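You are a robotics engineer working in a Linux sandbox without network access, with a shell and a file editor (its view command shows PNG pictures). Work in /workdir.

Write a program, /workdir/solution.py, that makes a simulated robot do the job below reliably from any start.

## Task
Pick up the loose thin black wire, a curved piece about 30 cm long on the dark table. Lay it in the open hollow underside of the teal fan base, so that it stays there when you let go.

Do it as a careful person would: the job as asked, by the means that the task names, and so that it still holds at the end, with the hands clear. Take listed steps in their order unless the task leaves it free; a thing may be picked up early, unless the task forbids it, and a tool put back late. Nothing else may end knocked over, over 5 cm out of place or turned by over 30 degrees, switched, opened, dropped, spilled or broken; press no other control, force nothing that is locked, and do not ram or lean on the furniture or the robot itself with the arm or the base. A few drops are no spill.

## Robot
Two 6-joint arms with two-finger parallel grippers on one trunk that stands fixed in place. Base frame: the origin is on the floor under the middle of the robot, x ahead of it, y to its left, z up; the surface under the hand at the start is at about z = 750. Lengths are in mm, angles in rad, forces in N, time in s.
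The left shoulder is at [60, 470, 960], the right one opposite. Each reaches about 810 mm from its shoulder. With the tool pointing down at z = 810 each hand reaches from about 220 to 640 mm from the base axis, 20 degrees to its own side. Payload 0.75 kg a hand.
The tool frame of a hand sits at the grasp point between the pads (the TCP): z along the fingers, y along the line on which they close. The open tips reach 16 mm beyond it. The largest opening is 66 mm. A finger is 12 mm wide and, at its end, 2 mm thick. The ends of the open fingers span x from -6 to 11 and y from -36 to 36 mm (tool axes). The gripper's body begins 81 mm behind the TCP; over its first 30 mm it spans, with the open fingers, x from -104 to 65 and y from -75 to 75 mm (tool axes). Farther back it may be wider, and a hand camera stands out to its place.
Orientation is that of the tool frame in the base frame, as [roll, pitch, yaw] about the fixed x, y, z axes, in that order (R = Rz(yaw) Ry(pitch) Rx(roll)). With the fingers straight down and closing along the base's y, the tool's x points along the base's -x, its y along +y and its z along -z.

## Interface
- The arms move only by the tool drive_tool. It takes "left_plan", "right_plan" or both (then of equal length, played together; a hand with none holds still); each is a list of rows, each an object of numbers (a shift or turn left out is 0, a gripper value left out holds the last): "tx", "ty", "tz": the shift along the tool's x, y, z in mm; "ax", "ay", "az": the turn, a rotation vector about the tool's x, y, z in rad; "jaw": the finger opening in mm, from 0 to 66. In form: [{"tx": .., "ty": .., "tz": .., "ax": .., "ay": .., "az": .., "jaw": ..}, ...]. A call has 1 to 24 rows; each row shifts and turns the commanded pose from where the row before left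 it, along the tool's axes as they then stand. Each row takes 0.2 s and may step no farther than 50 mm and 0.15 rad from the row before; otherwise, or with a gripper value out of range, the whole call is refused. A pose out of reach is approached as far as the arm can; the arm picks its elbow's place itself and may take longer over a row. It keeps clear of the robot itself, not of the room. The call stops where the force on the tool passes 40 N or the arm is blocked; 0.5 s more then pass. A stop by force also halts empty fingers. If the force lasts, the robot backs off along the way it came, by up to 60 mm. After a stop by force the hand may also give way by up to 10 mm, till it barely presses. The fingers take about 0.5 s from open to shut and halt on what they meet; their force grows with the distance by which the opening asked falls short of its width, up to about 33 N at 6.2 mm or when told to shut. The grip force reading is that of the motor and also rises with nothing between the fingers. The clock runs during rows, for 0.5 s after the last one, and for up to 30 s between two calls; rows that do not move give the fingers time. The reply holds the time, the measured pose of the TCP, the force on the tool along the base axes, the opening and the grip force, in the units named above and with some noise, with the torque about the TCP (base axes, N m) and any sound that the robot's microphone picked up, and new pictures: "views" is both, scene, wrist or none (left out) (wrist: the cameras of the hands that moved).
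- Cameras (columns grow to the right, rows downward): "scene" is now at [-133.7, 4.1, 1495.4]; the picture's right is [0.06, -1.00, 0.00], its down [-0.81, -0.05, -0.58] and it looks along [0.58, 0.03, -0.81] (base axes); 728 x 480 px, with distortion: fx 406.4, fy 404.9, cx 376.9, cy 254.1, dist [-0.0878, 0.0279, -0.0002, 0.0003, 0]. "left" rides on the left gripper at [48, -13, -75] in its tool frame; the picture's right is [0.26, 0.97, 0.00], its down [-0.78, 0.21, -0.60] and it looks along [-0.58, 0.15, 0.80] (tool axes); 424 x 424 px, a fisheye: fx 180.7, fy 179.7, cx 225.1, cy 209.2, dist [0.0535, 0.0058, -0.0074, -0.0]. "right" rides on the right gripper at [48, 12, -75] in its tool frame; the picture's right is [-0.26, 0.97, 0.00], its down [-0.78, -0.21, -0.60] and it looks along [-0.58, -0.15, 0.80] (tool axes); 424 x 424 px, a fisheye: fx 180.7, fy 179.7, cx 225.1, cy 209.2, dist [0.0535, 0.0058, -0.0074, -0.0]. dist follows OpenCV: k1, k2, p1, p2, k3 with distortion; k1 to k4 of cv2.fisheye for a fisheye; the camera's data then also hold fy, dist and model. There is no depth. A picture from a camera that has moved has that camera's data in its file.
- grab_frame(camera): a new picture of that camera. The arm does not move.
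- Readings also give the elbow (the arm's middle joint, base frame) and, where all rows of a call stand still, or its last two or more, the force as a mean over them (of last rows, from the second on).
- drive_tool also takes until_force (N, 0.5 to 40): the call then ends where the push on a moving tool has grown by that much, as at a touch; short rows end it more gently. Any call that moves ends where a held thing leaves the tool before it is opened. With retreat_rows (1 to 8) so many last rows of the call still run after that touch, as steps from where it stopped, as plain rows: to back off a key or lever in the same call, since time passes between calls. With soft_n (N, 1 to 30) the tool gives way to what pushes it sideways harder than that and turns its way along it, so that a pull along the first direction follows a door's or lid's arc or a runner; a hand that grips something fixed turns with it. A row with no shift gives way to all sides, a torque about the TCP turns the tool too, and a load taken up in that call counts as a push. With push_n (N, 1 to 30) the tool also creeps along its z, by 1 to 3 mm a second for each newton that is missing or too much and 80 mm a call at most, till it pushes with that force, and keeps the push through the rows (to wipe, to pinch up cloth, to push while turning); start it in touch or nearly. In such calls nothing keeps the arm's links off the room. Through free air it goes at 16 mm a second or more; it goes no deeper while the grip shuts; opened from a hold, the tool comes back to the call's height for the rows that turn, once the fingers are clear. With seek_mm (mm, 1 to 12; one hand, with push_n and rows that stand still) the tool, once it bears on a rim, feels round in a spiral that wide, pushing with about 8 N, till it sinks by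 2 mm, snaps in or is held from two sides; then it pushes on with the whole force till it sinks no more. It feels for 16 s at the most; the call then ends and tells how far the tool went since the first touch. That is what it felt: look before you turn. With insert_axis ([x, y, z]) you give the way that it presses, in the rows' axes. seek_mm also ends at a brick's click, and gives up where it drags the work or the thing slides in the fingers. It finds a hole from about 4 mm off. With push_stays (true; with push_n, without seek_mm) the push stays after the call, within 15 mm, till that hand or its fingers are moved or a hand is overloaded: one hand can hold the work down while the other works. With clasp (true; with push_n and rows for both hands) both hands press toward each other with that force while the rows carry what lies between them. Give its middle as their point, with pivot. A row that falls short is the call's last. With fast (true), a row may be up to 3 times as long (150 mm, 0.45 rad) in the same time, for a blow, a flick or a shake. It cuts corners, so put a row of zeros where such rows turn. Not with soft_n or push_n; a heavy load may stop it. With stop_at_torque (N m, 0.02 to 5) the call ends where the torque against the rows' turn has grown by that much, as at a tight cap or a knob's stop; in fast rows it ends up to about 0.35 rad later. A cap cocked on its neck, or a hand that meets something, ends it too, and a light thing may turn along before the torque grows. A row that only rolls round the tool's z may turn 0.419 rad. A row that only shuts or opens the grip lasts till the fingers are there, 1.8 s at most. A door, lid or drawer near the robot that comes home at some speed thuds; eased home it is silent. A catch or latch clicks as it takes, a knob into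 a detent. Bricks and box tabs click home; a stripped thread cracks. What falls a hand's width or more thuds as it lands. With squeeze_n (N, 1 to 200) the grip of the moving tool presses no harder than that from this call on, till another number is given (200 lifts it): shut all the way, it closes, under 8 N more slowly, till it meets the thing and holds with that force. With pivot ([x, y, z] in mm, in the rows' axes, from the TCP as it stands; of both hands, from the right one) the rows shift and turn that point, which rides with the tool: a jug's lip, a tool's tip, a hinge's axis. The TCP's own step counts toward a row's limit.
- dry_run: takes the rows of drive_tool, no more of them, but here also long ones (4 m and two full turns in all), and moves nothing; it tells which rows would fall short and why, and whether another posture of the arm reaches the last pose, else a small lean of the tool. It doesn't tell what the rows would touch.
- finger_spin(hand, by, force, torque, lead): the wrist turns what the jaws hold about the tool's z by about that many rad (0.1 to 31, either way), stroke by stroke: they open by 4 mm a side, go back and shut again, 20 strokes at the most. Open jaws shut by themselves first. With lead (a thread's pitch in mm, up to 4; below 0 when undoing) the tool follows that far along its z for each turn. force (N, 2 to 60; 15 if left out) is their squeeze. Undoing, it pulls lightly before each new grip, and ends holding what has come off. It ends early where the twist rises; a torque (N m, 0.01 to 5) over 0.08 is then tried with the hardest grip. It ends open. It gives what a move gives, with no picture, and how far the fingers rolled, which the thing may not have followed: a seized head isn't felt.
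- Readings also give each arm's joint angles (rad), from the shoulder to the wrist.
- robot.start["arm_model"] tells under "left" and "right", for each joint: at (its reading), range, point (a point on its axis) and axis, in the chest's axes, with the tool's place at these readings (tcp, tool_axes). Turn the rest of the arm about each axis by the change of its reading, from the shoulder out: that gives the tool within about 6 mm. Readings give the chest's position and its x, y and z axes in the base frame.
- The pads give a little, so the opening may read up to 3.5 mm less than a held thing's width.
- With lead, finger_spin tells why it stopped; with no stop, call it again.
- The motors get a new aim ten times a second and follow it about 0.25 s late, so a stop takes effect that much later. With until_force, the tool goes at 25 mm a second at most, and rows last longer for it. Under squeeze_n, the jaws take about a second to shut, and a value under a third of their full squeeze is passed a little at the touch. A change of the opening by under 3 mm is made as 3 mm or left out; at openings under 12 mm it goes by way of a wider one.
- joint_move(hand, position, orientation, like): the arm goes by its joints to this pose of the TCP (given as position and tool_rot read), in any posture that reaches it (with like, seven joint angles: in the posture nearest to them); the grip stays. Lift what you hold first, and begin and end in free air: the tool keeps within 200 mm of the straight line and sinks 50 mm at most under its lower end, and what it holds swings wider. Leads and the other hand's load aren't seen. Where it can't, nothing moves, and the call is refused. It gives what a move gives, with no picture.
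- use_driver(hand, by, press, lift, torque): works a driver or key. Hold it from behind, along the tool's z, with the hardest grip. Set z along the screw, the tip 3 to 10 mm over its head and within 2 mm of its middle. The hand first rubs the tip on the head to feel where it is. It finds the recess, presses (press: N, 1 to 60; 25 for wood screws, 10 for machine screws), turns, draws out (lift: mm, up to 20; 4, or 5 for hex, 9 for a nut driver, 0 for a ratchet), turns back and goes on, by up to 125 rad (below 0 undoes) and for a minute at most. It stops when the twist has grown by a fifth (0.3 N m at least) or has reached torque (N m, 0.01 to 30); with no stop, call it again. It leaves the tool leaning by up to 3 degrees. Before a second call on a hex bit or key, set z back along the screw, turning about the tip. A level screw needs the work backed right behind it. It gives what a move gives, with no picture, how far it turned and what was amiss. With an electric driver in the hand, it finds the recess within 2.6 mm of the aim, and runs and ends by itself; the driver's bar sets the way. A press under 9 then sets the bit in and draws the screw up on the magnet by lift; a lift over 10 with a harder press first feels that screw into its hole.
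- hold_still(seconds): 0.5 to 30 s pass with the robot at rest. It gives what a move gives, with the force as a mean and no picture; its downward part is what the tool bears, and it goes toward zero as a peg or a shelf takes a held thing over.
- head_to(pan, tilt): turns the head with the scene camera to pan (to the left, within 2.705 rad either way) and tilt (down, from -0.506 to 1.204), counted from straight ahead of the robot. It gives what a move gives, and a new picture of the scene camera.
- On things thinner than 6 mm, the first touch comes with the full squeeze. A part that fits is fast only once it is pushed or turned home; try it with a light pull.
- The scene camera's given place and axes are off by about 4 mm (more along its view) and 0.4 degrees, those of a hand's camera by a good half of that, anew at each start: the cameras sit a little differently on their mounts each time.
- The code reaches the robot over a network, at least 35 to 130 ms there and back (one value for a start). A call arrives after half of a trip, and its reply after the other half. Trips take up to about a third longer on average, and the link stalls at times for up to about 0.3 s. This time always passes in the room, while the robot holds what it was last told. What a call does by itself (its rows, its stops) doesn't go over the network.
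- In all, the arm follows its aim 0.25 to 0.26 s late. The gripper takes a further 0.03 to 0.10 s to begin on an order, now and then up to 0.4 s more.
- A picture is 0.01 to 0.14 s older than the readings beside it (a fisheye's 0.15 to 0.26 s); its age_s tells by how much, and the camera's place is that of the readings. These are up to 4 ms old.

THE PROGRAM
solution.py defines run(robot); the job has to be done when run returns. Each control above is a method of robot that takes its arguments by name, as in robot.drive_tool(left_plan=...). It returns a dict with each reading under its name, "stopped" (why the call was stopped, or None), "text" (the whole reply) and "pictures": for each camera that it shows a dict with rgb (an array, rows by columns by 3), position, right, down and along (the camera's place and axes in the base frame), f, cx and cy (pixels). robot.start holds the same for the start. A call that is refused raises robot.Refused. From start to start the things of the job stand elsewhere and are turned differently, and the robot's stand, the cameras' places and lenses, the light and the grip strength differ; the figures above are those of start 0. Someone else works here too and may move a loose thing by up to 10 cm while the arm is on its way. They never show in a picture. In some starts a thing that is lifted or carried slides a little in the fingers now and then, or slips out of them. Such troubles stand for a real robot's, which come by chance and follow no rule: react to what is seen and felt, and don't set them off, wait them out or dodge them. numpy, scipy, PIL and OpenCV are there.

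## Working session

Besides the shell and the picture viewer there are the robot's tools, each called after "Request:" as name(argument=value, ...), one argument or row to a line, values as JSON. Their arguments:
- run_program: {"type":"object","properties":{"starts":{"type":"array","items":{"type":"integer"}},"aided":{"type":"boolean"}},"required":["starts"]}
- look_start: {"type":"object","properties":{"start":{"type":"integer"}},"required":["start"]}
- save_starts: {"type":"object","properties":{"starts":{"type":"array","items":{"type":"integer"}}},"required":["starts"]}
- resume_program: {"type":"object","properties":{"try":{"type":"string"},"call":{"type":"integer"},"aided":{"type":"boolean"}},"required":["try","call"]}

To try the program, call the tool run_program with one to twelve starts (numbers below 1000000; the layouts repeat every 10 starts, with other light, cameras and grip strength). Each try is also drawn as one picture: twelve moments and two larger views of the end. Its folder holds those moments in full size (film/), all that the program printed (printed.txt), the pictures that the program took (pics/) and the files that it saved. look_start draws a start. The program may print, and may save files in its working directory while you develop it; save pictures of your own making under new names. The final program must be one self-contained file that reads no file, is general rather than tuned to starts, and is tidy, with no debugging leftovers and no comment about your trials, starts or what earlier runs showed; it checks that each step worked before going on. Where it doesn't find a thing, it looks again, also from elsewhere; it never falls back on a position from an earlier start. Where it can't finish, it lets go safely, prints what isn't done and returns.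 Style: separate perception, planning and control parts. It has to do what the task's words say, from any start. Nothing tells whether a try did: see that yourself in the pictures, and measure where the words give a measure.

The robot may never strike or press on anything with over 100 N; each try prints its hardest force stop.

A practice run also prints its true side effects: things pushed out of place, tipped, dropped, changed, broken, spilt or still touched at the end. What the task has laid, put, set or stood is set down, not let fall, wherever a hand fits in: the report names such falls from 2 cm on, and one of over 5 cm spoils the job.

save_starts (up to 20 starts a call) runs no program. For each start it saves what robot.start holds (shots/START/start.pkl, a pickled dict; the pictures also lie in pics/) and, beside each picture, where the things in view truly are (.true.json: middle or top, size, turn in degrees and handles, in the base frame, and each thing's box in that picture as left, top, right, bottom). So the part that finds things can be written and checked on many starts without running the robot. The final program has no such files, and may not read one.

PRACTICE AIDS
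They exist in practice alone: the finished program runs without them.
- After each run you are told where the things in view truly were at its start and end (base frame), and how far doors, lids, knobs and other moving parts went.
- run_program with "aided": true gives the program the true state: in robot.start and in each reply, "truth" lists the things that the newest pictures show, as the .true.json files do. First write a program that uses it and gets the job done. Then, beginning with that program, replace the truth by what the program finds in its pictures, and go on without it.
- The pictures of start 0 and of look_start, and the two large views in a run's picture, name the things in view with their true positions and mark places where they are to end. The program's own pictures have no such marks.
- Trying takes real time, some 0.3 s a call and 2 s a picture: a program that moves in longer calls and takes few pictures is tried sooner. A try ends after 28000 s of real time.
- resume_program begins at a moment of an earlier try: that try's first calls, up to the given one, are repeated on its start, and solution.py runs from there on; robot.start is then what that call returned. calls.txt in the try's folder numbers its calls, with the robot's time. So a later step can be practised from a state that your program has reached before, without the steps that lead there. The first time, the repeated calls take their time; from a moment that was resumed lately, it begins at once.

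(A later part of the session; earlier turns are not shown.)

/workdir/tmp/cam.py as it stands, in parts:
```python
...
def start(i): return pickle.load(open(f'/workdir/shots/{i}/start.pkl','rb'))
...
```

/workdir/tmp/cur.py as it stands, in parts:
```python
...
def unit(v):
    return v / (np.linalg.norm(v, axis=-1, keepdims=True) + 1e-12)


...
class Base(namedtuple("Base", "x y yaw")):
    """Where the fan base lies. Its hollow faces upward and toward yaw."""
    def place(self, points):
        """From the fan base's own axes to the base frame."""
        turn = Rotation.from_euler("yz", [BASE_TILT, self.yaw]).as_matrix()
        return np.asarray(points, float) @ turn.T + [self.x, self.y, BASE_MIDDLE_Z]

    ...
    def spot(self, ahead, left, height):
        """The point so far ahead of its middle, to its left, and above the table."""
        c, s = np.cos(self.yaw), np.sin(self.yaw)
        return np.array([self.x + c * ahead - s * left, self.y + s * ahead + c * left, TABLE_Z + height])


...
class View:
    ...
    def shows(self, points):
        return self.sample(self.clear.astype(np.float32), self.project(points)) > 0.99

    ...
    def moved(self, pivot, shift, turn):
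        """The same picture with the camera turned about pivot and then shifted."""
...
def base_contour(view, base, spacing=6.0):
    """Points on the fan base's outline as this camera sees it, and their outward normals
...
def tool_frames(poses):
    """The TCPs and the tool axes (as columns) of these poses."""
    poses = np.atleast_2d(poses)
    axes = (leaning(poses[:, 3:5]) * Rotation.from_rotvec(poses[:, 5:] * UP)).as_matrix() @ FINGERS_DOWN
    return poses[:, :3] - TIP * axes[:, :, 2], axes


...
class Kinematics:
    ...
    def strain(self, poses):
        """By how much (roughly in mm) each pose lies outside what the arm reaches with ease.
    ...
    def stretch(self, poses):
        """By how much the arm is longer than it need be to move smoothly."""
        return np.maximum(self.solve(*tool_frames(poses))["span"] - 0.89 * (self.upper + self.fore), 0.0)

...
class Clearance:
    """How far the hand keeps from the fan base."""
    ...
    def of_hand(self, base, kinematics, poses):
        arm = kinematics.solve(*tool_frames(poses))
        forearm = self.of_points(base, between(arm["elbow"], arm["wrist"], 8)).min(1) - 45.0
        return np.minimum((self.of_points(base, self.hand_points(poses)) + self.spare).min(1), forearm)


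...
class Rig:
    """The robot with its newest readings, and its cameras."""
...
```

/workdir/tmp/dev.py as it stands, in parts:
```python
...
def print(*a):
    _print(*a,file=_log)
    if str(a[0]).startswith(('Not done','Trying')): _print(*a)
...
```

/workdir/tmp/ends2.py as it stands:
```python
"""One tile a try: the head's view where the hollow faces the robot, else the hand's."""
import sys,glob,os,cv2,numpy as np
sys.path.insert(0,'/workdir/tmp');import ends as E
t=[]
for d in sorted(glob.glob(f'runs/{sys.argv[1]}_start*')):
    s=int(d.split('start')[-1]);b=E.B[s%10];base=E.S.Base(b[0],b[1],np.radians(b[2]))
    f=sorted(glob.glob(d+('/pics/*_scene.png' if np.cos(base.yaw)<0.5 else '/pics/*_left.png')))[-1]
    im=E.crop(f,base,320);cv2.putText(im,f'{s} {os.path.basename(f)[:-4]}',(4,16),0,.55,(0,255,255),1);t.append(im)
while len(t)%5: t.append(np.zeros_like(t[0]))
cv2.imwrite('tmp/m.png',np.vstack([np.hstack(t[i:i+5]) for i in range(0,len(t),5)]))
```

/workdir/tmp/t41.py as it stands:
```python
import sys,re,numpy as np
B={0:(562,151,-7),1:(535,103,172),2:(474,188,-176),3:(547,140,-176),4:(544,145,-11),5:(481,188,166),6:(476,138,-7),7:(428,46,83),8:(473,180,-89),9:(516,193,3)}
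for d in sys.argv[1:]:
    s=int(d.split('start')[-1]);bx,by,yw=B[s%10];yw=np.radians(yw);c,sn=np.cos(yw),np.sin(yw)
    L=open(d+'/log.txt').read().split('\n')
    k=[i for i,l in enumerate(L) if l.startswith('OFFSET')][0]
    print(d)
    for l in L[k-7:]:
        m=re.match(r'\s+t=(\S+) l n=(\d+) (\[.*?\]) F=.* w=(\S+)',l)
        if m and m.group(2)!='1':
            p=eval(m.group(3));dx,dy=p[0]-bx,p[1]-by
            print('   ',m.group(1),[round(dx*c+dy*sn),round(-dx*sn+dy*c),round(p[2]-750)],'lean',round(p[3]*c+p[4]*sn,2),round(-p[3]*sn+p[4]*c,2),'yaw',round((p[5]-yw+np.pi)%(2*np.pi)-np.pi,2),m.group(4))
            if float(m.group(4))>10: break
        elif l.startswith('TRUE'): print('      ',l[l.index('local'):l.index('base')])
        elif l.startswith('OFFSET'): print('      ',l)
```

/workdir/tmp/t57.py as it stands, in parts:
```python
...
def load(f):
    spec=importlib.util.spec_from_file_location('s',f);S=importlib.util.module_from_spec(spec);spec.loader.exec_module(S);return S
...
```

```bash
cd /workdir && export OMP_NUM_THREADS=1 OPENBLAS_NUM_THREADS=1 && python3 tmp/ends2.py 055; grep -v "n=1 \|squeeze" runs/055_start190/log.txt | cut -c1-200 | sed -n 18,50p; python3 tmp/t41.py runs/055_start{144,104,174,184,194} | cut -c1-170
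```

```text
  t=34.6 l n=8 [240.18, 251.56, 754.55, 0.23, 0.32, -2.21] F=[-0.3, 0.3, 2.2] w=18.5 g=0.9 STOP stopped in row 4 (left hand): the force on the tool changed by as much as was asked; the commanded pose 
  t=35.8 l n=8 [240.18, 251.56, 754.55, 0.23, 0.32, -2.21] F=[-2.0, 1.5, 1.4] w=18.2 g=1.0 STOP stopped in row 3 (left hand): the force on the tool changed by as much as was asked; the commanded pose 
  t=37.4 l n=4 [239.64, 251.86, 754.66, 0.23, 0.32, -2.21] F=[0.9, 0.2, 1.5] w=1.4 g=1.8  
  t=38.8 l n=4 [239.51, 261.69, 768.97, 0.26, 0.31, -2.21] F=[-1.2, -1.3, -11.2] w=1.4 g=1.6  
  t=42.8 l n=5 [252.93, 271.62, 812.69, 0.25, 0.32, -2.22] F=[-2.8, -0.1, -12.0] w=1.4 g=2.1  
  t=45.5 l n=11 [253.8, 272.65, 1083.47, 0.24, 0.32, -2.22] F=[0.2, -1.2, -9.3] w=1.4 g=2.3  
TRUE look 7 scene [259.0, 280.0, 1000.0] local [-316, 91, 250] [[-298, 125, 207], [-305, 121, 233], [-296, 47, 153], [-296, 47, 153]] 330.0 base [562.0, 151.0, 785.0] -7.0
  t=56.3 l n=19 [660.68, 333.51, 1106.95, -0.48, 0.53, -1.05] F=[-32.0, 1.5, -15.8] w=1.4 g=1.4  
  t=58.7 l n=9 [636.5, 150.41, 1077.52, -0.76, 0.59, -0.54] F=[22.7, -9.7, 5.8] w=1.4 g=1.9  
TRUE look 8 left [640.0, 149.0, 987.0] local [78, 8, 237] [[113, 41, 147], [113, 41, 147], [65, 10, 307], [78, -3, 243]] 320.0 base [562.0, 151.0, 785.0] -7.0
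OFFSET None
  t=63.6 l n=8 [665.9, 145.54, 1019.86, -0.77, 0.67, -0.66] F=[-13.5, 5.3, 0.9] w=1.4 g=2.1  
  t=64.5 l n=2 [670.92, 146.68, 999.61, -0.76, 0.66, -0.66] F=[-20.9, 6.8, -1.1] w=1.4 g=1.9  
TRUE look 9 left [674.0, 142.0, 909.0] local [112, 5, 159] [[149, 27, 66], [149, 27, 66], [101, 11, 232], [109, -5, 144]] 242.0 base [562.0, 151.0, 785.0] -7.0
OFFSET None
Trying again: the fan base is not where it was seen.
  t=71.0 l n=13 [637.01, 150.79, 1069.66, -0.76, 0.59, -0.54] F=[5.5, -2.9, -6.8] w=1.4 g=2.2  
  t=72.3 l n=4 [630.81, 151.39, 1092.97, -0.77, 0.6, -0.54] F=[-1.0, 1.1, -9.5] w=1.4 g=2.1  
  t=75.3 l n=12 [361.57, 494.61, 1120.32, -0.04, 0.04, -0.0] F=[15.2, 2.0, 8.8] w=1.4 g=1.7  
TRUE look 10 scene [340.0, 492.0, 1038.0] local [-262, 311, 288] [[-248, 317, 367], [-249, 342, 188], [-283, 314, 247], [-261, 300, 267]] 370.0 base [562.0, 151.0, 785.0] -7.0
  t=84.6 l n=16 [653.39, 336.22, 1097.69, -0.54, 0.43, -0.34] F=[-26.2, 4.3, -10.4] w=1.4 g=1.7  
  t=87.2 l n=9 [635.12, 147.75, 1083.57, -0.76, 0.62, -0.5] F=[15.5, -6.9, 5.7] w=1.4 g=2.0  
TRUE look 11 left [640.0, 144.0, 993.0] local [78, 3, 243] [[108, 35, 152], [108, 35, 152], [65, 6, 319], [75, -7, 246]] 327.0 base [562.0, 151.0, 785.0] -7.0
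OFFSET None
  t=91.8 l n=8 [666.67, 144.8, 1016.15, -0.76, 0.68, -0.62] F=[-11.6, 3.4, 0.8] w=1.4 g=1.5  
  t=92.8 l n=2 [670.39, 146.4, 1000.05, -0.75, 0.67, -0.62] F=[-18.4, 7.1, -1.7] w=1.4 g=1.6  
TRUE look 12 left [675.0, 140.0, 909.0] local [113, 3, 159] [[147, 28, 65], [147, 28, 65], [102, 9, 235], [110, -6, 143]] 242.0 base [562.0, 151.0, 785.0] -7.0
OFFSET None
Trying again: the fan base is not where it was seen.
  t=99.5 l n=14 [635.0, 151.2, 1065.78, -0.74, 0.6, -0.49] F=[0.9, 0.8, -8.8] w=1.4 g=2.1  
  t=100.8 l n=4 [629.3, 151.33, 1094.98, -0.77, 0.62, -0.49] F=[2.1, -1.2, -7.3] w=1.4 g=1.6  
  t=103.8 l n=12 [361.62, 494.44, 1120.52, -0.04, 0.03, -0.0] F=[14.9, 0.2, 8.3] w=1.4 g=1.5  
TRUE look 13 scene [339.0, 493.0, 1038.0] local [-263, 312, 288] [[-258, 347, 189], [-258, 347, 189], [-268, 304, 265], [-265, 305, 265]] 371.0 base [562.0, 151.0, 785.0] -7.0
runs/055_start144
    72.3 [68, 177, 369] lean -0.58 0.4 yaw -0.81 1.5
    74.7 [68, 2, 350] lean -0.79 0.54 yaw -0.34 1.5
       local [79, 0, 264] [[103, 32, 160], [103, 32, 160], [61, 4, 328], [83, -11, 240]] 349.0 
       OFFSET (array([-6.3,  7.3, -1.2]), array([0.4, 1.6, 0.2]))
    79.5 [101, -9, 295] lean -0.83 0.62 yaw -0.48 1.5
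    80.5 [106, -8, 280] lean -0.81 0.63 yaw -0.46 1.5
       local [118, -10, 193] [[142, 24, 90], [142, 24, 90], [102, -5, 259], [119, -21, 171]] 278.0 
       OFFSET None
    84.5 [103, -3, 241] lean -0.71 0.65 yaw -0.51 1.5
       local [113, -6, 156] [[139, 26, 53], [139, 26, 53], [97, -1, 224], [113, -17, 131]] 241.0 
       OFFSET (array([-6.7,  1.5, -0.8]), array([ 0.5,  0.9, -0.3]))
    89.0 [114, -3, 204] lean -0.61 0.7 yaw -0.56 1.5
    90.8 [117, -3, 170] lean -0.53 0.73 yaw -0.63 1.5
    92.5 [111, -10, 145] lean -0.5 0.64 yaw -0.53 1.5
    94.3 [109, -22, 117] lean -0.49 0.52 yaw -0.44 1.5
    95.9 [103, -31, 92] lean -0.46 0.4 yaw -0.35 1.5
       local [127, -32, 33] [[166, -12, 1], [143, 33, 9], [90, -31, 72], [138, -64, 24]] 92.0 
    97.6 [103, -32, 92] lean -0.46 0.4 yaw -0.35 40.3
runs/055_start104
    73.5 [72, 188, 349] lean -0.55 0.38 yaw -0.87 1.4
    76.0 [75, -2, 319] lean -0.78 0.45 yaw -0.37 1.4
       local [82, 2, 227] [[104, 42, 144], [104, 42, 144], [69, 3, 298], [84, -9, 237]] 308.0 
       OFFSET (array([-2.6,  3.6, -1. ]), array([0.5, 0.8, 0.3]))
    80.7 [104, -5, 267] lean -0.8 0.52 yaw -0.5 1.4
    81.8 [112, -5, 247] lean -0.79 0.51 yaw -0.49 1.4
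       local [118, -5, 155] [[143, 29, 70], [143, 29, 70], [107, 0, 226], [118, -15, 148]] 237.0 
       OFFSET (array([-0.7,  1.5, -0.4]), array([0.5, 0.4, 0.2]))
    86.3 [114, -2, 215] lean -0.71 0.51 yaw -0.54 1.4
    87.9 [116, -6, 187] lean -0.62 0.54 yaw -0.61 1.4
    89.8 [121, -5, 155] lean -0.55 0.56 yaw -0.66 1.4
    91.5 [119, -13, 140] lean -0.55 0.51 yaw -0.55 1.4
    93.3 [112, -22, 110] lean -0.51 0.46 yaw -0.45 1.4
    95.0 [104, -29, 86] lean -0.49 0.4 yaw -0.34 1.4
       local [123, -29, 27] [[168, -8, 1], [157, 40, 8], [89, -34, 62], [94, -58, 30]] 79.0 
    97.0 [105, -29, 86] lean -0.5 0.4 yaw -0.33 39.6
runs/055_start174
    81.5 [71, 180, 350] lean -0.54 0.38 yaw -0.93 1.3
    83.9 [72, -3, 319] lean -0.77 0.45 yaw -0.43 1.3
       local [77, -5, 231] [[109, 19, 143], [109, 19, 143], [64, 3, 297], [80, -17, 223]] 311.0 
       OFFSET (array([-0.6, -0.5,  0. ]), array([0.3, 1.5, 0.8]))
    88.3 [101, -7, 270] lean -0.83 0.54 yaw -0.59 1.3
    89.4 [106, -4, 248] lean -0.81 0.54 yaw -0.59 1.3
       local [112, -7, 158] [[147, 18, 72], [147, 18, 72], [100, 1, 228], [111, -17, 153]] 240.0 
       OFFSET (array([-0.4, -1.8,  0.4]), array([-0.1,  1.3,  0.4]))
    93.6 [107, -1, 210] lean -0.71 0.55 yaw -0.65 1.3
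    95.1 [114, -2, 185] lean -0.63 0.57 yaw -0.73 1.3
    96.7 [118, -5, 157] lean -0.55 0.61 yaw -0.81 1.3
    98.5 [116, -9, 139] lean -0.53 0.54 yaw -0.65 1.3
    100.3 [109, -18, 114] lean -0.51 0.47 yaw -0.49 1.3
    102.1 [100, -26, 88] lean -0.47 0.4 yaw -0.33 1.3
       local [125, -27, 30] [[175, -1, 1], [172, 39, 8], [85, -24, 71], [100, -52, 33]] 83.0 
    103.7 [101, -27, 88] lean -0.48 0.39 yaw -0.32 40.3
runs/055_start184
    55.3 [59, 179, 343] lean -0.5 0.41 yaw -0.88 1.4
    57.7 [60, -10, 318] lean -0.71 0.47 yaw -0.39 1.4
       local [65, -6, 227] [[94, 31, 141], [94, 31, 141], [51, -4, 297], [68, -17, 234]] 309.0 
       OFFSET (array([-13.1,   0.1,  -5.1]), array([ 0.3,  2. , -0.2]))
    62.5 [101, -6, 267] lean -0.75 0.57 yaw -0.53 1.4
    63.5 [106, -7, 245] lean -0.74 0.57 yaw -0.52 1.4
       local [113, -8, 155] [[144, 22, 67], [144, 22, 67], [100, -2, 224], [113, -19, 148]] 237.0 
       OFFSET (array([-13. ,   0.2,  -0.5]), array([ 0.1,  2. , -0.3]))
    68.0 [107, -5, 213] lean -0.65 0.59 yaw -0.58 1.4
    69.6 [114, -5, 185] lean -0.57 0.61 yaw -0.63 1.4
    71.2 [117, -5, 154] lean -0.47 0.64 yaw -0.69 1.4
    73.0 [115, -11, 135] lean -0.47 0.55 yaw -0.59 1.4
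    74.6 [106, -25, 111] lean -0.47 0.46 yaw -0.47 1.4
    76.3 [101, -33, 83] lean -0.46 0.36 yaw -0.36 1.4
       local [124, -31, 26] [[173, -5, 1], [162, 40, 7], [86, -33, 64], [92, -59, 33]] 77.0 
    78.0 [102, -34, 83] lean -0.46 0.37 yaw -0.36 40.4
runs/055_start194
    52.9 [60, 188, 356] lean -0.55 0.34 yaw -0.59 1.6
    55.3 [61, 4, 325] lean -0.76 0.36 yaw 0.02 1.6
       local [66, 5, 234] [[81, 42, 146], [81, 42, 146], [54, 2, 265], [75, -5, 223]] 315.0 
       OFFSET (array([-2.8,  9.1, -8.2]), array([0.5, 1.8, 1.1]))
    59.5 [91, -4, 281] lean -0.8 0.41 yaw -0.02 1.6
    60.5 [98, -4, 258] lean -0.78 0.42 yaw -0.02 1.6
       local [103, -2, 168] [[116, 39, 81], [116, 39, 81], [92, -7, 199], [110, -11, 160]] 249.0 
       OFFSET (array([-6.9,  8. , -5.9]), array([0.5, 0.8, 1.2]))
    64.5 [106, -4, 228] lean -0.7 0.4 yaw -0.02 1.6
    66.3 [110, -2, 196] lean -0.62 0.4 yaw -0.02 1.6
    67.8 [114, -3, 168] lean -0.55 0.38 yaw -0.03 1.6
    69.4 [110, -12, 142] lean -0.51 0.37 yaw 0.11 1.6
    70.9 [103, -24, 116] lean -0.48 0.38 yaw 0.26 1.6
    72.5 [99, -31, 90] lean -0.44 0.36 yaw 0.4 1.6
       local [102, -37, 33] [[104, 37, 16], [104, 37, 16], [85, -63, 47], [106, -69, 35]] 85.0 
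    74.1 [99, -31, 90] lean -0.44 0.36 yaw 0.4 39.4
```

View /workdir/tmp/m.png

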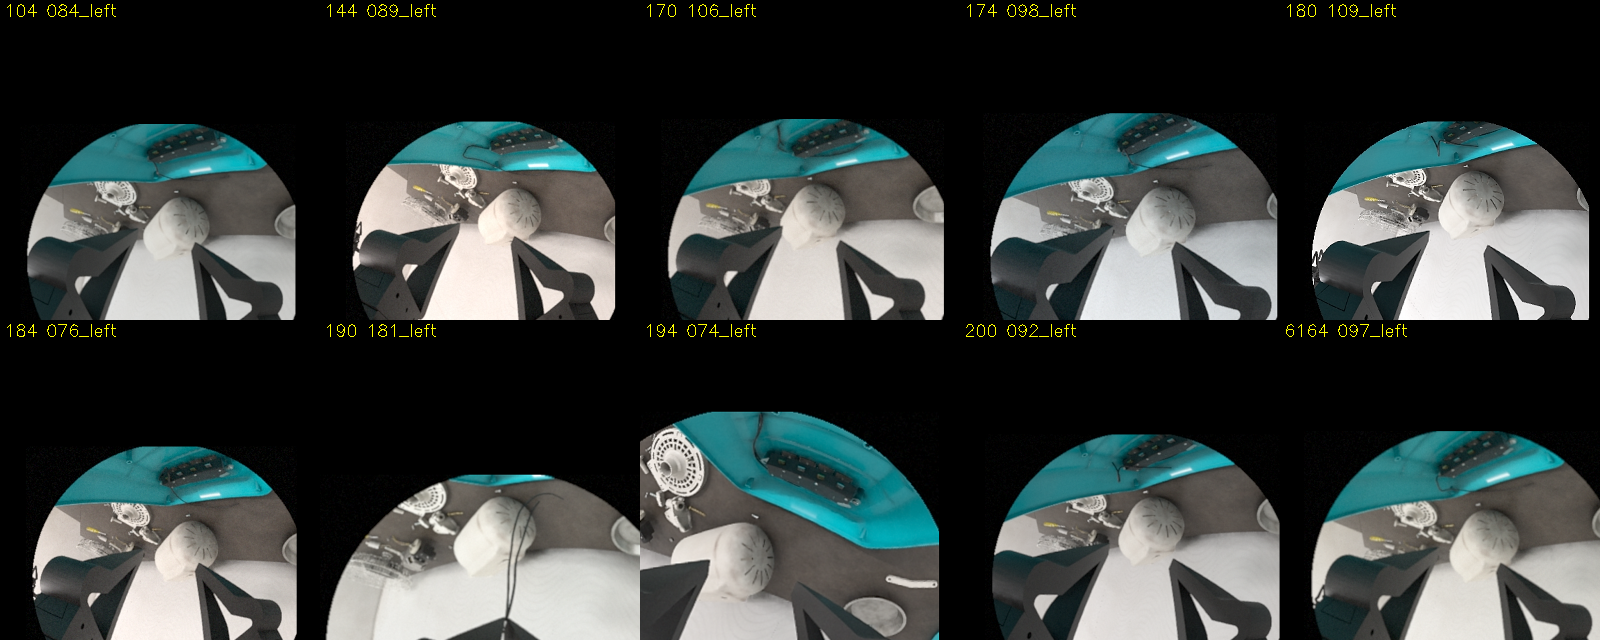

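```bash
cd /workdir && export OMP_NUM_THREADS=1 OPENBLAS_NUM_THREADS=1 && cat > tmp/t58.py <<'E'
import sys,pickle,numpy as np,importlib.util,glob,os
os.chdir('/workdir');os.system('cat src/[a-g]_*.py > tmp/cur.py')
spec=importlib.util.spec_from_file_location('s','/workdir/tmp/cur.py');S=importlib.util.module_from_spec(spec);spec.loader.exec_module(S)
st=pickle.load(open(sorted(glob.glob('shots/*/start.pkl'))[0],'rb'))
class R: start=st
rig=S.Rig(R);arm=rig.arms['left'];K=arm.kinematics;C=S.Clearance();eye=arm.eye
b=S.Base(562,151,np.radians(-7));c,s=np.cos(b.yaw),np.sin(b.yaw)
for a,h in ((60,335),(100,240),(88,240),(88,215),(112,155)):
  for la,ll in ((-.8,.65),(-.8,.45),(-.65,.4),(-.5,.3)):
    out=[]
    for dy in (-.6,-.3,0,.3,.6):
        P=np.array([*b.spot(a,0,h),la*c-ll*s,la*s+ll*c,b.yaw+dy]);tcp,ax=S.tool_frames(P)
        v=eye.moved(np.zeros(3),tcp[0],ax[0])
        iv=v.shows(b.place(S.base_contour(v,b)[0])).mean()
        ang=np.arccos(S.unit(b.spot(110,0,25)-v.position)@v.axes[2])
        out.append(f'{iv:.2f}/{ang:.2f}/{C.of_hand(b,K,P[None])[0]:3.0f}')
    print(a,h,la,ll,f'strain {K.strain(P[None])[0]:3.0f} stretch {K.stretch(P[None])[0]:3.0f}',*out,sep='  ')
E
python3 tmp/t58.py; grep -l "TRUE" runs/*/log.txt | wc -l; grep -l "TRUE" runs/*/log.txt | sed 's/runs\///; s/\/log.txt//' | tr '\n' ' '
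```

```text
60  335  -0.8  0.65  strain   0 stretch   0  0.06/1.20/117  0.16/1.13/117  0.32/1.03/117  0.47/0.92/117  0.57/0.78/117
60  335  -0.8  0.45  strain   0 stretch   4  0.21/1.13/108  0.26/1.08/108  0.36/1.01/108  0.48/0.91/108  0.58/0.79/108
60  335  -0.65  0.4  strain   2 stretch  36  0.38/1.00/107  0.40/0.95/107  0.50/0.88/107  0.58/0.79/107  0.71/0.69/107
60  335  -0.5  0.3  strain  40 stretch  74  0.53/0.85/ 97  0.57/0.82/ 97  0.61/0.76/ 97  0.71/0.69/ 97  0.95/0.60/ 97
100  240  -0.8  0.65  strain   0 stretch   0  0.22/1.17/ 56  0.27/1.11/ 57  0.35/1.02/ 53  0.43/0.91/ 56  0.51/0.79/ 49
100  240  -0.8  0.45  strain   0 stretch   2  0.30/1.10/ 61  0.31/1.06/ 64  0.37/1.00/ 61  0.44/0.91/ 63  0.50/0.80/ 61
100  240  -0.65  0.4  strain   0 stretch  32  0.41/0.98/ 77  0.43/0.95/ 81  0.46/0.89/ 80  0.51/0.80/ 77  0.57/0.71/ 77
100  240  -0.5  0.3  strain  33 stretch  68  0.53/0.85/ 92  0.51/0.82/ 92  0.54/0.78/ 92  0.55/0.71/ 92  0.63/0.63/ 92
88  240  -0.8  0.65  strain   0 stretch   0  0.27/1.13/ 52  0.31/1.07/ 52  0.38/0.98/ 50  0.46/0.87/ 52  0.54/0.75/ 44
88  240  -0.8  0.45  strain   0 stretch   0  0.32/1.06/ 58  0.35/1.02/ 61  0.41/0.96/ 58  0.47/0.87/ 60  0.53/0.76/ 55
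88  240  -0.65  0.4  strain   0 stretch  21  0.42/0.95/ 75  0.45/0.91/ 77  0.49/0.85/ 74  0.53/0.77/ 77  0.58/0.67/ 75
88  240  -0.5  0.3  strain  23 stretch  57  0.52/0.82/ 92  0.53/0.79/ 95  0.55/0.74/ 91  0.59/0.67/ 94  0.63/0.59/ 94
88  215  -0.8  0.65  strain   0 stretch   0  0.35/1.08/ 27  0.37/1.02/ 30  0.44/0.94/ 24  0.49/0.83/ 27  0.38/0.71/ 20
88  215  -0.8  0.45  strain   0 stretch   0  0.38/1.02/ 33  0.40/0.98/ 36  0.44/0.91/ 36  0.49/0.83/ 34  0.54/0.72/ 31
88  215  -0.65  0.4  strain   0 stretch  14  0.46/0.90/ 51  0.49/0.87/ 54  0.51/0.81/ 50  0.54/0.73/ 52  0.59/0.64/ 50
88  215  -0.5  0.3  strain  14 stretch  49  0.54/0.78/ 70  0.55/0.75/ 72  0.56/0.70/ 70  0.59/0.64/ 72  0.65/0.56/ 70
112  155  -0.8  0.65  strain   0 stretch   0  0.39/1.00/ 11  0.41/0.95/ 11  0.45/0.88/ 10  0.51/0.79/  8  0.32/0.69/  0
112  155  -0.8  0.45  strain   0 stretch   0  0.41/0.95/ 16  0.44/0.92/  9  0.47/0.87/ 11  0.50/0.79/ 12  0.35/0.70/  4
112  155  -0.65  0.4  strain   0 stretch  21  0.47/0.86/ 22  0.48/0.83/ 20  0.51/0.78/ 23  0.52/0.71/ 20  0.37/0.63/ 18
112  155  -0.5  0.3  strain  20 stretch  55  0.52/0.75/ 37  0.52/0.73/ 36  0.54/0.69/ 38  0.55/0.64/ 36  0.41/0.57/ 35
158
012_start10 012_start11 012_start12 012_start14 012_start16 012_start17 012_start18 012_start19 013_start11 013_start12 013_start16 013_start19 014_start11 014_start12 014_start13 014_start19 016_start60 016_start61 016_start62 016_start63 016_start64 016_start65 016_start66 016_start67 016_start68 016_start69 017_start60 017_start61 017_start62 017_start67 017_start68 017_start69 018_start70 018_start71 018_start72 018_start73 018_start74 018_start75 018_start76 018_start77 018_start78 018_start79 019_start80 019_start81 019_start82 019_start84 019_start86 019_start87 019_start88 019_start89 020_start70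 020_start72 020_start74 020_start76 020_start77 020_start79 020_start80 020_start84 020_start90 020_start94 021_start91 021_start92 021_start93 021_start95 021_start96 021_start97 021_start98 021_start99 023_start31 023_start32 023_start33 023_start35 023_start40 023_start41 023_start46 023_start49 027_start10 027_start100 027_start104 027_start14 027_start20 027_start24 027_start44 027_start50 027_start54 027_start74 027_start84 027_start94 028_start10 028_start100 028_start104 028_start14 028_start20 028_start24 028_start44 028_start50 028_start54 028_start74 028_start84 028_start94 030_start100 030_start104 030_start112 030_start114 030_start116 030_start24 030_start54 030_start94 031_start100 031_start101 031_start102 031_start103 031_start105 031_start107 031_start108 031_start109 032_start100 032_start107 032_start111 032_start94 037_start127 037_start17 037_start27 037_start37 037_start47 037_start57 037_start67 037_start7 039_start107 039_start117 039_start127 039_start17 039_start27 039_start37 039_start57 039_start67 039_start7 039_start77 039_start87 039_start97 047_start144 047_start154 047_start6164 048_start6164 049_start144 050_start6164 051_start6164 052_start6164 055_start104 055_start144 055_start170 055_start174 055_start180 055_start184 055_start190 055_start194 055_start200 055_start6164 
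```

```bash
cd /workdir && export OMP_NUM_THREADS=1 OPENBLAS_NUM_THREADS=1 && cat > tmp/t59.py <<'E'
import sys,re,glob,numpy as np
B={0:(562,151,-7),1:(535,103,172),2:(474,188,-176),3:(547,140,-176),4:(544,145,-11),5:(481,188,166),6:(476,138,-7),7:(428,46,83),8:(473,180,-89),9:(516,193,3)}
out=[]
for d in sys.argv[1:]:
    s=int(d.split('start')[-1]);bx,by,yw=B[s%10];yw=np.radians(yw);c,sn=np.cos(yw),np.sin(yw)
    L=open(d+'/log.txt').read().split('\n');p=None;g=''
    for i,l in enumerate(L):
        m=re.match(r'\s+t=(\S+) l n=(\d+) (\[.*?\]) F=.* w=(\S+)',l)
        if m: p=eval(m.group(3))
        if l.startswith('GRIP'): g=re.sub(r'np\.\w+','',l[l.index(']')+1:l.index('{')] if '{' in l else '')
        if l.startswith('TRUE') and 'local' in l and L[i+1].startswith('OFFSET (') :
            cs=eval(l[l.index('[[',l.index('local')):l.index(']]',l.index('local'))+2]);e=min(cs,key=lambda q:q[2])
            off=eval(re.search(r'array\((\[.*?\])',L[i+1]).group(1))
            E=np.array([bx+e[0]*c-e[1]*sn,by+e[0]*sn+e[1]*c])-np.array(p[:2])-off[:2]
            cy,sy=np.cos(p[5]),np.sin(p[5])
            out.append(f"{s%10} {d[5:]:14s} end fwd {E[0]*cy+E[1]*sy:4.0f} left {-E[0]*sy+E[1]*cy:4.0f} drop {p[2]-750-e[2]:4.0f} lean fwd {p[3]*cy+p[4]*sy:5.2f} left {-p[3]*sy+p[4]*cy:5.2f} dyaw {(p[5]-yw+np.pi)%(2*np.pi)-np.pi:5.2f} {g[:40]}")
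            break
print('\n'.join(sorted(out)))
E
python3 tmp/t59.py runs/03[01]_* runs/039_start{17,27,37} runs/047* runs/055*
```

```text
0 031_start100   end fwd    5 left   35 drop  165 lean fwd -0.82 left  0.45 dyaw  0.01  ((206.16900785721978), -1) 
0 055_start170   end fwd   21 left   37 drop  181 lean fwd -0.99 left  0.13 dyaw -0.49  ((201.61319813873064), -1) 
0 055_start180   end fwd   26 left   29 drop  210 lean fwd -1.00 left  0.07 dyaw -0.67  ((231.9777104682252), -1) 
0 055_start200   end fwd   17 left   33 drop  209 lean fwd -0.95 left  0.07 dyaw -0.66  ((219.22221227093604), -1) 
1 031_start101   end fwd  -14 left  -36 drop  128 lean fwd  0.37 left -0.23 dyaw  0.00  ((171.49358633643467), -1) 
2 030_start112   end fwd   62 left    1 drop  175 lean fwd  0.20 left -0.03 dyaw  0.03  ((213.30054067341206), 1) 
2 031_start102   end fwd  -10 left   28 drop  130 lean fwd  0.19 left -0.10 dyaw  0.01  ((194.5107999477297), 1) 
3 031_start103   end fwd   -3 left   49 drop  160 lean fwd  0.32 left -0.28 dyaw  0.00  ((177.25825811896078), -1) 
4 030_start104   end fwd   -6 left  -40 drop  167 lean fwd -0.53 left  0.56 dyaw  0.07  ((219.8820210058458), -1) 
4 030_start114   end fwd   -8 left  -25 drop  147 lean fwd -0.61 left  0.50 dyaw -0.07  ((188.84378129305662), -1) 
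4 030_start24    end fwd  -22 left  -59 drop  154 lean fwd -0.52 left  0.58 dyaw  0.07  ((219.02431817751562), -1) 
4 030_start54    end fwd  -14 left   28 drop  148 lean fwd -0.50 left  0.51 dyaw  0.02  ((194.4471921241707), -1) 
4 030_start94    end fwd  -24 left   38 drop  151 lean fwd -0.55 left  0.47 dyaw -0.02  ((194.75186449247644), -1) 
4 047_start144   end fwd   16 left   47 drop  197 lean fwd -0.90 left  0.38 dyaw -0.03  ((219.52250460230482), -1) 
4 047_start154   end fwd   23 left   21 drop  178 lean fwd -0.74 left  0.41 dyaw  0.02  ((183.63714307704242), -1) 
4 047_start6164  end fwd   15 left   39 drop  164 lean fwd -0.74 left  0.43 dyaw  0.03  ((185.910252046889), -1) 
4 055_start104   end fwd   15 left   50 drop  176 lean fwd -0.90 left  0.13 dyaw -0.37  ((189.52890763524505), -1) 
4 055_start144   end fwd   32 left   37 drop  191 lean fwd -0.92 left  0.25 dyaw -0.34  ((219.481753443155), -1) 
4 055_start174   end fwd   25 left   37 drop  176 lean fwd -0.89 left  0.09 dyaw -0.43  ((189.52702116533936), -1) 
4 055_start184   end fwd   27 left   59 drop  177 lean fwd -0.84 left  0.18 dyaw -0.39  ((185.89049657487007), -1) 
4 055_start194   end fwd   25 left   29 drop  179 lean fwd -0.76 left  0.38 dyaw  0.02  ((195.5251335905809), -1) 
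4 055_start6164  end fwd   33 left   48 drop  177 lean fwd -0.87 left  0.09 dyaw -0.44  ((194.82171211509993), -1) 
5 031_start105   end fwd  -33 left  -38 drop  167 lean fwd  0.18 left -0.02 dyaw  0.01  ((194.66394128270176), 1) 
6 030_start116   end fwd    7 left   33 drop  139 lean fwd -0.25 left  0.40 dyaw -0.13  ((177.52815304929777), -1) 
7 031_start107   end fwd    1 left  -45 drop  226 lean fwd -0.45 left -0.56 dyaw  3.12  ((278.15375447614025), 1) 
7 039_start17    end fwd   -9 left   35 drop  227 lean fwd  0.44 left  0.56 dyaw  0.00  ((278.3506704537873), -1) 
7 039_start27    end fwd  -28 left  -42 drop  208 lean fwd  0.40 left  0.45 dyaw  0.00  ((248.82892732318032), 1) 
7 039_start37    end fwd   -2 left   29 drop  233 lean fwd  0.47 left  0.54 dyaw  0.02  ((285.78051799209203), -1) 
8 031_start108   end fwd   41 left   32 drop  179 lean fwd -0.40 left -0.39 dyaw  0.07  ((200.60633269793078), -1) 
9 031_start109   end fwd   11 left   38 drop  161 lean fwd -0.49 left  0.52 dyaw -0.02  ((176.61579416976863), -1) 
```

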